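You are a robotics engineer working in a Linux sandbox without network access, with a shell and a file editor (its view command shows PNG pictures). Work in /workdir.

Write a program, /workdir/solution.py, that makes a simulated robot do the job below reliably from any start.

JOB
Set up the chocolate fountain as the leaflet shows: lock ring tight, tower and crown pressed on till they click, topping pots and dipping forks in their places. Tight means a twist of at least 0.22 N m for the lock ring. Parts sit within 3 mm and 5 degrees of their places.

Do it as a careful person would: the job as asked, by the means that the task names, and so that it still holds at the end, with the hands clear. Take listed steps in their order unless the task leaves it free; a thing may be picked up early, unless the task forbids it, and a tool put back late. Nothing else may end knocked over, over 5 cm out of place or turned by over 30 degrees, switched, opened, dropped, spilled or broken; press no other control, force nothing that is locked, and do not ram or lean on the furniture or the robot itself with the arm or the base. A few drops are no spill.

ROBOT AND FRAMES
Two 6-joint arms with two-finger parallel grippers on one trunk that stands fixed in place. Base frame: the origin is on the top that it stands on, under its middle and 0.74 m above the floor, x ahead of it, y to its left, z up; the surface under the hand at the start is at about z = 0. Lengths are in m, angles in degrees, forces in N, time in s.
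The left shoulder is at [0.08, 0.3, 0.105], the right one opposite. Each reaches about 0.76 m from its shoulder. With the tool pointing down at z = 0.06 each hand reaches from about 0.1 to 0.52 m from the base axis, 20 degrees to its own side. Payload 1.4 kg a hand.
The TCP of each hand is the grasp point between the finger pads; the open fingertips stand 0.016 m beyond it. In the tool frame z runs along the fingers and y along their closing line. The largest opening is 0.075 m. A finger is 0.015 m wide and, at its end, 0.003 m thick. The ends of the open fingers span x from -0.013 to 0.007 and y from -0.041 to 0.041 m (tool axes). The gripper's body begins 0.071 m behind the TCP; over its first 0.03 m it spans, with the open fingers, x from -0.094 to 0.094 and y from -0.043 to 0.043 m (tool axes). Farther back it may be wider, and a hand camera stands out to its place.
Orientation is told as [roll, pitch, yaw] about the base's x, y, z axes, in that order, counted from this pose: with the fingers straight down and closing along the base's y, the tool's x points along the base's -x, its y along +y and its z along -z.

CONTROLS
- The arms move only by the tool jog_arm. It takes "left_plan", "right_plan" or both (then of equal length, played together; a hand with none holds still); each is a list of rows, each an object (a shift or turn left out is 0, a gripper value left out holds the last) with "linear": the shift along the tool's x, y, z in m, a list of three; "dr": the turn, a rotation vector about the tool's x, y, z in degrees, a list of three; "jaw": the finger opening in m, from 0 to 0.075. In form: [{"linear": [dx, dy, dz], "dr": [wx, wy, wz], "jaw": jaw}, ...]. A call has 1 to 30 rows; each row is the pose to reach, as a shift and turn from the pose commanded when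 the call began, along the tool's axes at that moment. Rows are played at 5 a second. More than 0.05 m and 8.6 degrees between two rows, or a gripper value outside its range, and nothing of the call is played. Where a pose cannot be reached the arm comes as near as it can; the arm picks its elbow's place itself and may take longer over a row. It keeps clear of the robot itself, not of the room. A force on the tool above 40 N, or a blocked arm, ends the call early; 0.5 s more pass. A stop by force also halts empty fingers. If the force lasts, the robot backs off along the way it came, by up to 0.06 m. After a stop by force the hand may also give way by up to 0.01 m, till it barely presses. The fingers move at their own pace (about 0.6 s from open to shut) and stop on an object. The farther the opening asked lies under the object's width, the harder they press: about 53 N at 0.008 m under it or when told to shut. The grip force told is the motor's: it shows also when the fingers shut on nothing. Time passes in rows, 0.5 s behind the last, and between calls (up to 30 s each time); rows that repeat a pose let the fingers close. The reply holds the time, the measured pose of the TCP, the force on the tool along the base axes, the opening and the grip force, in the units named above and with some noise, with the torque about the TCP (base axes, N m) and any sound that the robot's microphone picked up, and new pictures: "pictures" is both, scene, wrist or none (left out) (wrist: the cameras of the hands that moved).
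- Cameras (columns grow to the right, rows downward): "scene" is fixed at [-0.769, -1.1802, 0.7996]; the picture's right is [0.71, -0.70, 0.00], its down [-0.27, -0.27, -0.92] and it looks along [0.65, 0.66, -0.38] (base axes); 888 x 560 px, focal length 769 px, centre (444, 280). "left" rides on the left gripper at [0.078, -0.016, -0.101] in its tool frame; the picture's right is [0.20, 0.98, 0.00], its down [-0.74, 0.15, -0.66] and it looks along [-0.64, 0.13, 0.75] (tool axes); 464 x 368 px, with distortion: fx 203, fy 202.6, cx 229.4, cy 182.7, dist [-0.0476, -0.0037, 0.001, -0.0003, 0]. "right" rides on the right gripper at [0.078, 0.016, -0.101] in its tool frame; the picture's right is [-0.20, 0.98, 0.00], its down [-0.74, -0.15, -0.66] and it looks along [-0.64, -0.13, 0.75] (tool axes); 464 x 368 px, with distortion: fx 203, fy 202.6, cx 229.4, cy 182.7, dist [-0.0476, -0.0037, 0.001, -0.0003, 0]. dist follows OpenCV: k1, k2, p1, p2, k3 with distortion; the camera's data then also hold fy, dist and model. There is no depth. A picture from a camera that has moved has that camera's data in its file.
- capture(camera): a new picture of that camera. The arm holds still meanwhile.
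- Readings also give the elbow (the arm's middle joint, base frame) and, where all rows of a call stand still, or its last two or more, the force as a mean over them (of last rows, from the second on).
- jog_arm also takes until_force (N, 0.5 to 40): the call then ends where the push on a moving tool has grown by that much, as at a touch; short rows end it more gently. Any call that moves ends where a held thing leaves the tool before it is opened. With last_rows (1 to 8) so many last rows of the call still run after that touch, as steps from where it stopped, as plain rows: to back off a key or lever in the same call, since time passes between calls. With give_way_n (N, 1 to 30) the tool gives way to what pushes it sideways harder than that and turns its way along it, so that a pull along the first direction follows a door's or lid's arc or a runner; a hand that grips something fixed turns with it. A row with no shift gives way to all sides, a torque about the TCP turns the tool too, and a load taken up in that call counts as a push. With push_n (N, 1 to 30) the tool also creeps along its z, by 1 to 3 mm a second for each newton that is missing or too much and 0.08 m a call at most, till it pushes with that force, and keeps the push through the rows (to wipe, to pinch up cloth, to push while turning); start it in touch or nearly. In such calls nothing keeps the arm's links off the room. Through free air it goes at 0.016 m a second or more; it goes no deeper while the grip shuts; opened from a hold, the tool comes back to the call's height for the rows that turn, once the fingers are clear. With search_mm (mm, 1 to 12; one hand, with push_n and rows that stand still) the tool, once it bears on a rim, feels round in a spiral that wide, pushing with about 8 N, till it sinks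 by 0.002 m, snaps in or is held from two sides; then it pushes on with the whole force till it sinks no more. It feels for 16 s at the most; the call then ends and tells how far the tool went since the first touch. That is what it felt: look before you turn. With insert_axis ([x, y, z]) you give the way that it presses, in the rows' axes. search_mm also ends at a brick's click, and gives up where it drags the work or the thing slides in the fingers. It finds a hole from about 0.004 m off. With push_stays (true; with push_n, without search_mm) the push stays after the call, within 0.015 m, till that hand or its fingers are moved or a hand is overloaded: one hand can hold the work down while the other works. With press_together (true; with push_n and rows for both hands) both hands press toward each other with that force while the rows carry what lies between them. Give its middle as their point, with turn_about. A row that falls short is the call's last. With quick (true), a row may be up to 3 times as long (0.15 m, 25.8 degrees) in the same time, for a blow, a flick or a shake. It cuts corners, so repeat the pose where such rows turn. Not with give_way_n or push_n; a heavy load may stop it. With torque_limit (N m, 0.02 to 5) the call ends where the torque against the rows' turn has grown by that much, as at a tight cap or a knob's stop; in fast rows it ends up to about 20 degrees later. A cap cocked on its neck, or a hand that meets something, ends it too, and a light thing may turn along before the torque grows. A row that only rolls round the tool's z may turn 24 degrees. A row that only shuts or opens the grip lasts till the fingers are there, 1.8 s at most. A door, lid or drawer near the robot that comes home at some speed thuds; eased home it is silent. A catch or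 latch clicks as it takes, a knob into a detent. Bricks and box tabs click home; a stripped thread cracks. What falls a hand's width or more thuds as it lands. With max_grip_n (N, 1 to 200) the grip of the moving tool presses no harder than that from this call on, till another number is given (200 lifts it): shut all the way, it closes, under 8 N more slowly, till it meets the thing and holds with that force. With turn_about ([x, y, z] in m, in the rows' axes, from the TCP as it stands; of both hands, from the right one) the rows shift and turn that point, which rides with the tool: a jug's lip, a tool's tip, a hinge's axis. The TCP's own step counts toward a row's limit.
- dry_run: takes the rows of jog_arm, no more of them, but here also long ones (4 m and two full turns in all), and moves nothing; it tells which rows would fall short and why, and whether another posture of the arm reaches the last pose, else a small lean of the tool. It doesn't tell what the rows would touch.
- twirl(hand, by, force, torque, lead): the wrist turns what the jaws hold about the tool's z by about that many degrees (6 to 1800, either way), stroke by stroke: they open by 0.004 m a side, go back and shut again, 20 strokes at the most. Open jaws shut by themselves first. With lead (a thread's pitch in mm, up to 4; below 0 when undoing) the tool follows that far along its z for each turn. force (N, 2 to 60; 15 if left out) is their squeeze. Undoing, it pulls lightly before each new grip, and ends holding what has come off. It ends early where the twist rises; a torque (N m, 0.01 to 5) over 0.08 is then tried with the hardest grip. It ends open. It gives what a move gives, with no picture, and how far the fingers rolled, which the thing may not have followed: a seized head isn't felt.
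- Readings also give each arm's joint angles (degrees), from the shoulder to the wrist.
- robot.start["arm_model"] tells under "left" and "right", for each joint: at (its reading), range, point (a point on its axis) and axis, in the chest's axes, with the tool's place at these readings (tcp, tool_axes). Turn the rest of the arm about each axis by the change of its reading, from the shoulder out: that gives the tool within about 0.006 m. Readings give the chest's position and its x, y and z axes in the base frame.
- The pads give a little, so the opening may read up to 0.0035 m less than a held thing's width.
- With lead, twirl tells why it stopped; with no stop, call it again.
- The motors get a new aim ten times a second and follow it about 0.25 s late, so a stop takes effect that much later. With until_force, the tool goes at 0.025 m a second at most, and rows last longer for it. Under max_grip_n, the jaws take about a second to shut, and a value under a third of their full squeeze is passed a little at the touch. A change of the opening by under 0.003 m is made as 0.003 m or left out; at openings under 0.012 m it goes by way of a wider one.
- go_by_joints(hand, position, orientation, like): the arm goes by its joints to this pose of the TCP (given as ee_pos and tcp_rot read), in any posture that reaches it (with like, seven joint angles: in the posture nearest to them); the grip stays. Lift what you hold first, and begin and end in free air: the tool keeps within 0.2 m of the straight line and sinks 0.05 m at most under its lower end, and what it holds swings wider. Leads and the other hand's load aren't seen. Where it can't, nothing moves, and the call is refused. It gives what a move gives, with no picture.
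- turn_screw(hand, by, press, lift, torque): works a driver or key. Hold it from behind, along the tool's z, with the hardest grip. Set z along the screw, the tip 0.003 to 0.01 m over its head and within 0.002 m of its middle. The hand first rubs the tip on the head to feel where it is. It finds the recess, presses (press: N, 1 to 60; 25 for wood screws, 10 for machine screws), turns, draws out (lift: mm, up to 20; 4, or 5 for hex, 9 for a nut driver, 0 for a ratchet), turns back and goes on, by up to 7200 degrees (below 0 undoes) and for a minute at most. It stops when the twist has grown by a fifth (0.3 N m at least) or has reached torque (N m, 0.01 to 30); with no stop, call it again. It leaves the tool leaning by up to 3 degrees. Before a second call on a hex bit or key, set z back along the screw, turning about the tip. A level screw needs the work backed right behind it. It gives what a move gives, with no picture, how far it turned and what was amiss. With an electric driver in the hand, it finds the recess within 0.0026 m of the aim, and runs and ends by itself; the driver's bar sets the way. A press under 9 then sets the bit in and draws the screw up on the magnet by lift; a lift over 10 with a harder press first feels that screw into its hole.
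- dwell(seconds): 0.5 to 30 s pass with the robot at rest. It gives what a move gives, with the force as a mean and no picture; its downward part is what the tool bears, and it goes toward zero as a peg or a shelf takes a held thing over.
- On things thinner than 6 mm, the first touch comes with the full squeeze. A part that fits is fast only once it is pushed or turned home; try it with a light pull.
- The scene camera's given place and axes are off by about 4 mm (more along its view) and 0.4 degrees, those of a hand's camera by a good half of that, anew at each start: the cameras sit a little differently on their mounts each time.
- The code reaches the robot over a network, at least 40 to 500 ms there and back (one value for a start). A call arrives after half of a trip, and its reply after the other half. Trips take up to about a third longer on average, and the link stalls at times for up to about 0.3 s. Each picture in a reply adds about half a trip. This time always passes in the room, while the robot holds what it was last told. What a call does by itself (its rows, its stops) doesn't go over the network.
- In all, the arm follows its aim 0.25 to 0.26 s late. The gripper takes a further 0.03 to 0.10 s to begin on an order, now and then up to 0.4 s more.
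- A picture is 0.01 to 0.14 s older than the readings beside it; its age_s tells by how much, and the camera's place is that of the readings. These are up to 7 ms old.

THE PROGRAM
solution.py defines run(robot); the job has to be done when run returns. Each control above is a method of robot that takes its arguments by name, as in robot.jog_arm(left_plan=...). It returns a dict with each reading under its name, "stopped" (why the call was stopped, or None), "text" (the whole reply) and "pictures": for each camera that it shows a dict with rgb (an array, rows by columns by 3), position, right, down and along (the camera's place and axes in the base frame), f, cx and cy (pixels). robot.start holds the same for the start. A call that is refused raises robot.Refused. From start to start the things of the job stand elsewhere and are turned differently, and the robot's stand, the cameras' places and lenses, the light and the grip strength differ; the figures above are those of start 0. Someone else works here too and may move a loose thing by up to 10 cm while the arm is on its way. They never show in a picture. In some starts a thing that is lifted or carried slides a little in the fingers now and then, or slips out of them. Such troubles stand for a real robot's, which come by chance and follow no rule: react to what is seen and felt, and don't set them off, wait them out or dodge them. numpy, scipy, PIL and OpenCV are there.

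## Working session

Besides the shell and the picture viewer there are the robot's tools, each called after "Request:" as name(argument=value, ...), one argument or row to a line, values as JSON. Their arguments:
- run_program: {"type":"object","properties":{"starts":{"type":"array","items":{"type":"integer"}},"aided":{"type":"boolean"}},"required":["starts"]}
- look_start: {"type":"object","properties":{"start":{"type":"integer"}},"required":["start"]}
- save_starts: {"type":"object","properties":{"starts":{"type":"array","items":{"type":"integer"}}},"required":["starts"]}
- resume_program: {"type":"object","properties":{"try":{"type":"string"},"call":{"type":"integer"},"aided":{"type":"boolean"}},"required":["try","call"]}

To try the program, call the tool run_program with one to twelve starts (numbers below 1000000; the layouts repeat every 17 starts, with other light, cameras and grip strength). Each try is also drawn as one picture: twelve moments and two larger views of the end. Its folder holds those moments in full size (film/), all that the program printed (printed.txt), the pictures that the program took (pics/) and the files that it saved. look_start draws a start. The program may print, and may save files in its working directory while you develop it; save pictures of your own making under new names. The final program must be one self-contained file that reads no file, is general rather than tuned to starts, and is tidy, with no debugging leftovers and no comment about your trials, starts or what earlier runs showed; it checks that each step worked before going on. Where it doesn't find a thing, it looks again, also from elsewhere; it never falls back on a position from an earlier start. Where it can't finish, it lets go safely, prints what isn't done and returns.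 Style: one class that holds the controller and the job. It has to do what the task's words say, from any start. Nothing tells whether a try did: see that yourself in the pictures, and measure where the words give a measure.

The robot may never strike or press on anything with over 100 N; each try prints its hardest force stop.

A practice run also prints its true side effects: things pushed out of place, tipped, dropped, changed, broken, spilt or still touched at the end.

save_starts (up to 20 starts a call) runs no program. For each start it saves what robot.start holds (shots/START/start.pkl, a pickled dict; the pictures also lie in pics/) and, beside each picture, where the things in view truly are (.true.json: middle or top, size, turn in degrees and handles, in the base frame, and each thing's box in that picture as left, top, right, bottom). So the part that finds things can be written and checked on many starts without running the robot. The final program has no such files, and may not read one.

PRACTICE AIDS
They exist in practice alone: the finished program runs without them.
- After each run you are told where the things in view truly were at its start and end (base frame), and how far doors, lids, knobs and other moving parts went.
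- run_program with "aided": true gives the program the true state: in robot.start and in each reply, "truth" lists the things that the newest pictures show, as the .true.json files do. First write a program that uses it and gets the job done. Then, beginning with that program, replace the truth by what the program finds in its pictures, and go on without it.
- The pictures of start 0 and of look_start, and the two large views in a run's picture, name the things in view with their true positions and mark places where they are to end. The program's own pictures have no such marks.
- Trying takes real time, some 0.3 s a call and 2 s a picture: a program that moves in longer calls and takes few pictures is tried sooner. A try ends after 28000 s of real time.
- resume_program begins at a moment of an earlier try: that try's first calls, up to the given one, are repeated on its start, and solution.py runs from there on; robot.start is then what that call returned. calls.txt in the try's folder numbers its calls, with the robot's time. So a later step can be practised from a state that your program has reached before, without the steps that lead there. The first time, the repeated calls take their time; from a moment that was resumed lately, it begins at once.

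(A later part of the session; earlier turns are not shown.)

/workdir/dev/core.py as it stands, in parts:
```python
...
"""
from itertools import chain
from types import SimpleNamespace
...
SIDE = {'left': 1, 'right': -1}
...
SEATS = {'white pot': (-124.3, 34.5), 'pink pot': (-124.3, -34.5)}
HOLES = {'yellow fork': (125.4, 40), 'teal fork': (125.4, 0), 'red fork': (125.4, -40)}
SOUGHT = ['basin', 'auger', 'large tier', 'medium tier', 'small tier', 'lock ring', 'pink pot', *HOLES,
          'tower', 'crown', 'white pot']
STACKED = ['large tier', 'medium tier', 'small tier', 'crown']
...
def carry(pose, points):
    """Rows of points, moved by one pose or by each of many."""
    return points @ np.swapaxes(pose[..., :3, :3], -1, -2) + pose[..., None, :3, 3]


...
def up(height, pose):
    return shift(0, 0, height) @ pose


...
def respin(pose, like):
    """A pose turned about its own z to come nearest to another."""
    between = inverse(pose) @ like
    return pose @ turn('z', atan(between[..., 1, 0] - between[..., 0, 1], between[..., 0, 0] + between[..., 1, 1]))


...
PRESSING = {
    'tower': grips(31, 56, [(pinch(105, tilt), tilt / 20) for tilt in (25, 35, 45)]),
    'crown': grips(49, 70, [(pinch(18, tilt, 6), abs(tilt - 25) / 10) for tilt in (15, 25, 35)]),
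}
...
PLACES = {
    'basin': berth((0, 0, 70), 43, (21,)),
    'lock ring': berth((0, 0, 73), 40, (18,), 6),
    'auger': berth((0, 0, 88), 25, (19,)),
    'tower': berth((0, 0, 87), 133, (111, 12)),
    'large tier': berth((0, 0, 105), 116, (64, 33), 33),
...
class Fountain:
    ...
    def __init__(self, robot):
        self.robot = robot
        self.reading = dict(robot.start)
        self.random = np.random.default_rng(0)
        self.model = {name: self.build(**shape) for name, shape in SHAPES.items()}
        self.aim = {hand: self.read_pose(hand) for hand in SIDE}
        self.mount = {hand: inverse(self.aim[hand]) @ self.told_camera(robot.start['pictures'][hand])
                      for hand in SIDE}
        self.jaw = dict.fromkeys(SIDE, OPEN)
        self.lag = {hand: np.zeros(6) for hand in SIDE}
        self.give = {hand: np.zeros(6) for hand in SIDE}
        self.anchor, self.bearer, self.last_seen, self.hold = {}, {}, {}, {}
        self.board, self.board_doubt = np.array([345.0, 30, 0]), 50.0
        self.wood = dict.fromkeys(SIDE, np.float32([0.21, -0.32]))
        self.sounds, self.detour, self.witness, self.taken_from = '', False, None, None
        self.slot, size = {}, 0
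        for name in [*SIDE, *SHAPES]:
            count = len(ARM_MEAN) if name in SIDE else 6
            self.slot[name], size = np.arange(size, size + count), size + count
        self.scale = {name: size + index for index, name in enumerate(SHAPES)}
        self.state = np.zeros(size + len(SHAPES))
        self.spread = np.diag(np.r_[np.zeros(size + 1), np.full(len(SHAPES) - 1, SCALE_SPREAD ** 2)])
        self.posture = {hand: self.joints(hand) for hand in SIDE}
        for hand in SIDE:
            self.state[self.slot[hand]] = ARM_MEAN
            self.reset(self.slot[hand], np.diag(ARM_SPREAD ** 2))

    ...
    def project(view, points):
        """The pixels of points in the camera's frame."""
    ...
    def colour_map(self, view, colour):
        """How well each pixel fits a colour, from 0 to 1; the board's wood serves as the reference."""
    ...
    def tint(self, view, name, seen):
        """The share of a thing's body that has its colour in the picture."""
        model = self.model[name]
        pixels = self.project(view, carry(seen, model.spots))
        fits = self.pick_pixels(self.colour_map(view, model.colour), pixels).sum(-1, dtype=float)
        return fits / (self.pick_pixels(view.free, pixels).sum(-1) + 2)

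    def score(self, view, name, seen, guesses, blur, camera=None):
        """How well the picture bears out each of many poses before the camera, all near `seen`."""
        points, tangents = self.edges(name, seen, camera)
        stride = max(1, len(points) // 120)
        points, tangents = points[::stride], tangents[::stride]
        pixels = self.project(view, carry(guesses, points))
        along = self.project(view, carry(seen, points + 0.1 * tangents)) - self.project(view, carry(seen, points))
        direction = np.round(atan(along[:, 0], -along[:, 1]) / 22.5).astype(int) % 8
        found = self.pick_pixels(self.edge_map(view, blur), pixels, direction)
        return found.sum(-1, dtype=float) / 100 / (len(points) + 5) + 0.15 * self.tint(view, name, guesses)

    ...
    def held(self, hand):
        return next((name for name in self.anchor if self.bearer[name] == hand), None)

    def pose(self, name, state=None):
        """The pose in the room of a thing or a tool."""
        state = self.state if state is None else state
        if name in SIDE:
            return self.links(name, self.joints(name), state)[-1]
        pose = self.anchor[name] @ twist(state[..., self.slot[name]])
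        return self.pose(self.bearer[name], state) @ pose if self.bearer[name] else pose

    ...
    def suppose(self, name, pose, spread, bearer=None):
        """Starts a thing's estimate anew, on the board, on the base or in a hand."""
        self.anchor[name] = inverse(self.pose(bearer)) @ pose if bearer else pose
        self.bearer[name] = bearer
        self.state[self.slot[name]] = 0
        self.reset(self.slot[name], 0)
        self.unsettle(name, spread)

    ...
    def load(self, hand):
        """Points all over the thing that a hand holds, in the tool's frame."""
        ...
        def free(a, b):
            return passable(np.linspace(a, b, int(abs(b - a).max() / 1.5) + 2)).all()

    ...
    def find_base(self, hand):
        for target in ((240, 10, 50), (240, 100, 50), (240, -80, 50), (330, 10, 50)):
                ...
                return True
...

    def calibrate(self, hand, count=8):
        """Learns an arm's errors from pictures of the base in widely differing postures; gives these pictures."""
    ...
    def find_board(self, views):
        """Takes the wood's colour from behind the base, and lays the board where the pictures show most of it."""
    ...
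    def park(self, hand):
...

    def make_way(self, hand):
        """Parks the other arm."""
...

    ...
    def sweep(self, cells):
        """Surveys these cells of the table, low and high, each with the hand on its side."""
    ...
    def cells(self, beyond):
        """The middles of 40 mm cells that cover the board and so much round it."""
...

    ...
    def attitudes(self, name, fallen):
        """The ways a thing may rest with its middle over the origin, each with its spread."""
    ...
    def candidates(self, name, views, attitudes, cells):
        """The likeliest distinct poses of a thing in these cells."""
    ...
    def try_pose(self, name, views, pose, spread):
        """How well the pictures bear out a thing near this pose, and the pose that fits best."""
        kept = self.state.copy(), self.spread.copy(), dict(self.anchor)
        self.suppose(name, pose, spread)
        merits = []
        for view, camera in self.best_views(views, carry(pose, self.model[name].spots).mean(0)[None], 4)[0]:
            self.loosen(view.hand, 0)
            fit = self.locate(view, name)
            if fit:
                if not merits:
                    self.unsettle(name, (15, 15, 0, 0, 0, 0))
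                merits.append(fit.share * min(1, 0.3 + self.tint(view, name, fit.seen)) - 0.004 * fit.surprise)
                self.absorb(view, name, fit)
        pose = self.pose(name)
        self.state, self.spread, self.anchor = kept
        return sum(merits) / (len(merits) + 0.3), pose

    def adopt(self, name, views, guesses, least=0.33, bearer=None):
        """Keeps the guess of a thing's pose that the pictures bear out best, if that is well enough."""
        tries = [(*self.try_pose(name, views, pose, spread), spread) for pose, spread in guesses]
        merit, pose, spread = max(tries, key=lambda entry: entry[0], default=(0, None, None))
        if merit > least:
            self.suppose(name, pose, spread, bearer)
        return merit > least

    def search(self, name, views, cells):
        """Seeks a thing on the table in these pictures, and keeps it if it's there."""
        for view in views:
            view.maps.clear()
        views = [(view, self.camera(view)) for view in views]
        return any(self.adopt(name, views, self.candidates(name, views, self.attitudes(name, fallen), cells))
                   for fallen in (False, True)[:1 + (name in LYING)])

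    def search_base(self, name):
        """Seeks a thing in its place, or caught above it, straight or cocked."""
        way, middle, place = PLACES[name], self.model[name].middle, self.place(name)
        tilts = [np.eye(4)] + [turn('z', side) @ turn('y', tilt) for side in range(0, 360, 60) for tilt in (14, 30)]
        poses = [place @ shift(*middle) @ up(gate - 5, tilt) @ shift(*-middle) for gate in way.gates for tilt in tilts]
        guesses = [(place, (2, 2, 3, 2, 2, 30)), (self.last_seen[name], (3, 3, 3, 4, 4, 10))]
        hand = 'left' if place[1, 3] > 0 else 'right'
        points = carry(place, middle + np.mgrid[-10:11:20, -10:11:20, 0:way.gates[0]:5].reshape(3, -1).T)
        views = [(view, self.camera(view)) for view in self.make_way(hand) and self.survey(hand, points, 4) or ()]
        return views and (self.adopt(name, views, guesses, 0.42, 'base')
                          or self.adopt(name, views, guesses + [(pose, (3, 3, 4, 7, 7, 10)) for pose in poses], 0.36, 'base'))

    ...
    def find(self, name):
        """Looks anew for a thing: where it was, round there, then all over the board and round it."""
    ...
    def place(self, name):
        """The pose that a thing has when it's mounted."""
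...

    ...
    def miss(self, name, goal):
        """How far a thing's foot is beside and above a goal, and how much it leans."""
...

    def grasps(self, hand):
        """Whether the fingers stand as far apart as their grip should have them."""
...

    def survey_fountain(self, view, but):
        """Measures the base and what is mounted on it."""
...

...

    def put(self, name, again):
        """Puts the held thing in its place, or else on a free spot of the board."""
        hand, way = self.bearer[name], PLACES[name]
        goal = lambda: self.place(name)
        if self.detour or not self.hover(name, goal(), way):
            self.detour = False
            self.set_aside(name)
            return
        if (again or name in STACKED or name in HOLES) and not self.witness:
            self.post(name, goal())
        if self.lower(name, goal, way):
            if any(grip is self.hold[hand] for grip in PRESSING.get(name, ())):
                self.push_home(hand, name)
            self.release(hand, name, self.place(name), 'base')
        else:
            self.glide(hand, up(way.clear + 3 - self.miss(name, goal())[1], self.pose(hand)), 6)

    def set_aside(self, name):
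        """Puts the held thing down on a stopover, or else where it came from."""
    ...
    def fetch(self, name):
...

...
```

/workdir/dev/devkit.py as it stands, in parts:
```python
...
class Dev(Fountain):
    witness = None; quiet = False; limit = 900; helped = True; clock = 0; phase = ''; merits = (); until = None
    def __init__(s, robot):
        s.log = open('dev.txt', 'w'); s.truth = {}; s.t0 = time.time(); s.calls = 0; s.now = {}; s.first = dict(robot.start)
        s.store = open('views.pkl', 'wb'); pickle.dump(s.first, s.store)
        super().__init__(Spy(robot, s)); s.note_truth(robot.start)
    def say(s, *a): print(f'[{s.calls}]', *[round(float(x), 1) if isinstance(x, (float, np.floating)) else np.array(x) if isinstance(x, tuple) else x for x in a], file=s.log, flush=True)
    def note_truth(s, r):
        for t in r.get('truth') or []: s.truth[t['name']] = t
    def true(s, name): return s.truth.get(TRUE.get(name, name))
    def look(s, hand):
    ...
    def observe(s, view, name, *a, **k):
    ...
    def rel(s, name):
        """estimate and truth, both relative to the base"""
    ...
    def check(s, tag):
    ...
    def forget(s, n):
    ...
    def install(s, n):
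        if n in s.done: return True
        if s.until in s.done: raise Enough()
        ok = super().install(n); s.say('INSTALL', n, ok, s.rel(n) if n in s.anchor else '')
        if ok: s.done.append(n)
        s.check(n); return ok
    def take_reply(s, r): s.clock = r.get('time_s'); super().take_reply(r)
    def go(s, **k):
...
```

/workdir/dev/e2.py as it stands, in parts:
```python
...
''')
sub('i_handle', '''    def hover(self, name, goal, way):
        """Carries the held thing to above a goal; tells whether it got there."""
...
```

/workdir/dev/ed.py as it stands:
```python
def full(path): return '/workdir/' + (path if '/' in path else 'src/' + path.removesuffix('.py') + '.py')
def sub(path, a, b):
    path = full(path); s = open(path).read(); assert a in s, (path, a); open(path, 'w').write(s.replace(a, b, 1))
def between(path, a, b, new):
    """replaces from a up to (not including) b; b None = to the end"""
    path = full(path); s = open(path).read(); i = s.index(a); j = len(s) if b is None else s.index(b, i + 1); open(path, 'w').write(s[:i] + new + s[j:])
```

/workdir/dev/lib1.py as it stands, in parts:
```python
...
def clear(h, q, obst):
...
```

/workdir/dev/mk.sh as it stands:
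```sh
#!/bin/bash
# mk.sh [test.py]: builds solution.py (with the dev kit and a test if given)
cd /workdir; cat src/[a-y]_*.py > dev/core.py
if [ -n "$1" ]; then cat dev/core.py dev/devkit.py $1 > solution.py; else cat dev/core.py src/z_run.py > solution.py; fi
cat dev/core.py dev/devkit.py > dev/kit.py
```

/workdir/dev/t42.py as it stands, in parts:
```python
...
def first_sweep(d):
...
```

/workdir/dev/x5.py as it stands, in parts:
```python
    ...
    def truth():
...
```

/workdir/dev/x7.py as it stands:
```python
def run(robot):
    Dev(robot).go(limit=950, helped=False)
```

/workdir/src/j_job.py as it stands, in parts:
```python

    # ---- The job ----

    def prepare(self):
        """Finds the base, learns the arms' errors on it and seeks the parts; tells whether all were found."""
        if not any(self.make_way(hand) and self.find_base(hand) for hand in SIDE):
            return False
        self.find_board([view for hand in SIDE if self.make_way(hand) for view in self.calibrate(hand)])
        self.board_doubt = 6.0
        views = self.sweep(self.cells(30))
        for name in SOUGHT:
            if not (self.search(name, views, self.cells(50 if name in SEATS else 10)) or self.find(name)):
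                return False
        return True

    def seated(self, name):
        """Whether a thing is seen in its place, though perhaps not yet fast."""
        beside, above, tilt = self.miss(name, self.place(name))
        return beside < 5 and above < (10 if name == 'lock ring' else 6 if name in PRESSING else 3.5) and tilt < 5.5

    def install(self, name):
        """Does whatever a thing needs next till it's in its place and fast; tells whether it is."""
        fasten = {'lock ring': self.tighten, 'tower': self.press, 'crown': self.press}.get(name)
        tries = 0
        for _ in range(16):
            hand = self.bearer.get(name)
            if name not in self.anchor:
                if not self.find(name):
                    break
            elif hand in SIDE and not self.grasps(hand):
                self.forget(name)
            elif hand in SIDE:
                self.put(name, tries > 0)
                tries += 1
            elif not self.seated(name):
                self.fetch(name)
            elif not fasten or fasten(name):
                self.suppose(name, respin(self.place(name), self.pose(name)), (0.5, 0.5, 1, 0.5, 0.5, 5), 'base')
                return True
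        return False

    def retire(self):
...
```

```bash
cd /workdir/dev; cp -r ../src src_bak5; python - <<'E'
from ed import *
sub('e_vision', '''    def score(self, view, name, seen, guesses''', '''    def contrast(self, view, name, seen):
        """How much more of its colour there is on a thing than just round it."""
        model = self.model[name]
        outline = cv2.convexHull(np.int32(self.project(view, carry(seen, model.points))))
        body = cv2.fillConvexPoly(np.zeros(view.free.shape, np.uint8), outline, 1)
        halo = view.free & (cv2.dilate(body, np.ones((9, 9))) > cv2.dilate(body, np.ones((3, 3))))
        around = self.colour_map(view, model.colour)[halo].sum(dtype=float) / (halo.sum() + 1)
        return self.tint(view, name, seen) - around

    def score(self, view, name, seen, guesses''')
sub('g_find', '''                merits.append(fit.share * min(1, 0.3 + self.tint(view, name, fit.seen)) - 0.004 * fit.surprise)
''', '''                merits.append(fit.share * min(1, 0.3 + self.tint(view, name, fit.seen))
                              + 0.2 * self.contrast(view, name, fit.seen) - 0.004 * fit.surprise)
''')
sub('g_find', 'least=0.33, bearer', 'least=0.38, bearer')
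sub('g_find', "guesses, 0.42, 'base')", "guesses, 0.45, 'base')")
sub('g_find', "for pose in poses], 0.36, 'base')", "for pose in poses], 0.39, 'base')")
E
./mk.sh dev/x7.py; cat > t47.py <<'E'
from t42 import *
import sys
for run in sys.argv[1:]:
    try: d=load(run); views=first_sweep(d)
    except Exception as e: print(run,'skip',repr(e)); continue
    out=[]; d.helped=True
    for t in d.first['truth']: d.truth.setdefault(t['name'],t)
    d.say=lambda *a: out.append(f'{a[1][:3]} {a[2].split()[0] if isinstance(a[2],str) else a[2:4]}'+(' WRONG' if 'WRONG' in str(a[-1]) else ''))
    for name in SOUGHT: d.search(name,views,d.cells(50 if name in SEATS else 10))
    print(run[-2:],*out,sep=';',flush=True)
E
(timeout 570 python t47.py 036_start75 036_start68 036_start69 036_start76 036_start73 036_start74 033_start54 033_start55 033_start56 033_start57 033_start58 > /tmp/a.txt 2>&1 &  timeout 570 python t47.py 036_start70 036_start78 036_start71 036_start72 036_start77 036_start79 033_start59 033_start61 033_start62 033_start63 033_start64 > /tmp/b.txt 2>&1; wait); cat /tmp/a.txt /tmp/b.txt
```

```text
75;bas 72/7;aug 58/18;lar 52/27;med 44/29;sma 48/32;loc 78/0;pin 63/13;yel 55/0;tea 48/0;red 46/0;tow 52/29;cro 90/34;whi 50/15
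68;bas 73/0;aug 51/23;lar 62/27;med 59/29;sma 54/33;loc 84/22;pin 60/15;yel 67/0;tea 56/0;red 61/0;tow 54/37;cro 101/24;whi 61/22
69;bas 66/9;aug 66/25;lar 63/25;med 51/27;sma 47/33;loc 92/0;pin 63/0;yel 52/0;tea 45/0;red 49/0;tow 54/31;cro 91/52;whi 73/20
76;bas 69/20;aug 63/19;lar 73/28;med 64/31;sma 64/30;loc 82/9;pin 65/0;yel 72/0;tea 69/0;red 64/0;tow 59/21;cro 91/35;whi 48/24
70;bas 71/13;aug 58/29;lar 45/23;med 44/25;sma 53/25;loc 85/12;pin 64/0;yel 50/0;tea 46/0;red 39/0;tow 58/33;cro 73/48;whi 61/44
78;bas 70/25;aug 65/22;lar 72/27;med 57/22;sma 50/25;loc 86/0;pin 70/0;yel 51/0;tea 69/0;red 58/0;tow 64/35;cro 90/44;whi 71/19
71;bas 70/10;aug 68/22;lar 74/32;med 68/33;sma 64/33;loc 83/8;pin 79/0;yel 66/0;tea 65/0;red 69/0;tow 74/32;cro 91/48;whi 73/22
```

```bash
cd /workdir/dev; python - <<'E'
from ed import *
sub('g_find', 'least=0.38, bearer', 'least, bearer')
sub('g_find', '''        return any(self.adopt(name, views, self.candidates(name, views, self.attitudes(name, fallen), cells))
''', '''        least = 0.3 if name in HOLES else 0.38
        return any(self.adopt(name, views, self.candidates(name, views, self.attitudes(name, fallen), cells), least)
''')
sub('a_head', 'from itertools import chain', 'from collections import Counter\nfrom itertools import chain')
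sub('d_init', "        self.anchor, self.bearer, self.last_seen, self.hold = {}, {}, {}, {}\n", "        self.anchor, self.bearer, self.last_seen, self.hold, self.tries = {}, {}, {}, {}, Counter()\n")
sub('i_handle', "def put(self, name, again):", "def put(self, name):")
sub('i_handle', '''        if (again or name in STACKED or name in HOLES) and not self.witness:
''', '''        self.tries[name] += 1
        if (self.tries[name] > 1 or name in STACKED or name in HOLES) and not self.witness:
''')
open('/workdir/src/j_job.py', 'w').write('''
    # ---- The job ----

    def prepare(self):
        """Finds the base, learns the arms' errors on it and seeks the parts; tells whether there is a base."""
        if not any(self.make_way(hand) and self.find_base(hand) for hand in SIDE):
            return False
        self.find_board([view for hand in SIDE if self.make_way(hand) for view in self.calibrate(hand)])
        self.board_doubt = 6.0
        views = self.sweep(self.cells(30))
        for name in SOUGHT:
            if not self.search(name, views, self.cells(50 if name in SEATS else 10)):
                self.find(name)
        return True

    def seated(self, name):
        """Whether a thing is seen in its place, though perhaps not yet fast."""
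        beside, above, tilt = self.miss(name, self.place(name))
        return beside < 5 and above < (10 if name == 'lock ring' else 6 if name in PRESSING else 3.5) and tilt < 5.5

    def upright(self, name):
        """Measures a fork in its hole afresh with both cameras; tells whether it leans little enough."""
        self.suppose(name, respin(self.place(name), self.pose(name)), (1.5, 1.5, 0.5, 3, 3, 2), 'base')
        for hand in SIDE:
            view = self.look(hand)
            self.survey_fountain(view, name)
            self.observe(view, name, 0.36)
        self.say('upright', name, self.miss(name, self.place(name)), self.rel(name))
        return self.miss(name, self.place(name))[2] < 3.5 + 0.4 * self.tries[name]

    def advance(self, name):
        """Does whatever a thing needs next; tells whether it's now in its place and fast."""
        fasten = {'lock ring': self.tighten, 'tower': self.press, 'crown': self.press}.get(name)
        hand = self.bearer[name]
        if hand in SIDE and not self.grasps(hand):
            self.forget(name)
        elif hand in SIDE:
            self.put(name)
        elif not self.seated(name) or name in HOLES and not self.upright(name):
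            self.fetch(name)
        elif name in HOLES:
            return True
        elif not fasten or fasten(name):
            self.suppose(name, respin(self.place(name), self.pose(name)), (0.5, 0.5, 1, 0.5, 0.5, 5), 'base')
            return True
        return False

    def attempt(self, step, *args):
        """Runs a step, which fails if a call is refused or if there is nothing to choose from."""
        try:
            return step(*args)
        except (self.robot.Refused, ValueError, IndexError) as trouble:
            print(f'A step ({step.__name__}) failed: {trouble}')
            self.say('CRASH', traceback.format_exc())
            return False

    def install(self, name):
        for _ in range(16):
            if not (name in self.anchor or self.attempt(self.find, name)):
                break
            if self.attempt(self.advance, name):
                return True
        return False

    def retire(self, hand):
        """Puts down what a hand still holds and takes the hand clear."""
        if self.held(hand):
            self.set_aside(self.held(hand))
        self.park(hand)

    def work(self):
        """Does the job. The forks are gone over again, since they may topple a while after they're let go."""
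        undone = [*PLACES, *HOLES, *HOLES]
        if self.attempt(self.prepare):
            while undone and self.install(undone[0]):
                undone.pop(0)
        for hand in SIDE:
            self.attempt(self.retire, hand)
        print('Not done: ' + ', '.join(dict.fromkeys(undone)) if undone else 'The fountain is set up.')
''')
sub('dev/devkit.py', "        if n in s.done: return True\n", "        if n in s.done and n not in HOLES: return True\n")
sub('dev/devkit.py', "        if ok: s.done.append(n)\n        s.check(n); return ok", "        if n not in s.done: s.check(n)\n        if ok: s.done.append(n)\n        return ok")
sub('dev/devkit.py', "        if n not in s.done: s.check(n)\n        if ok: s.done.append(n)\n        return ok", "        new = n not in s.done\n        if ok: s.done.append(n)\n        if new: s.check(n)\n        return ok")
sub('dev/devkit.py', "    witness = None;", "    tries = Counter(); witness = None;")
E
./mk.sh dev/x7.py; python -c "import kit"; grep -n "Refused" devkit.py
```

```text
10:    def __init__(s, robot, dev): s.r, s.dev, s.start, s.Refused = robot, dev, robot.start, getattr(robot, 'Refused', Enough)
```

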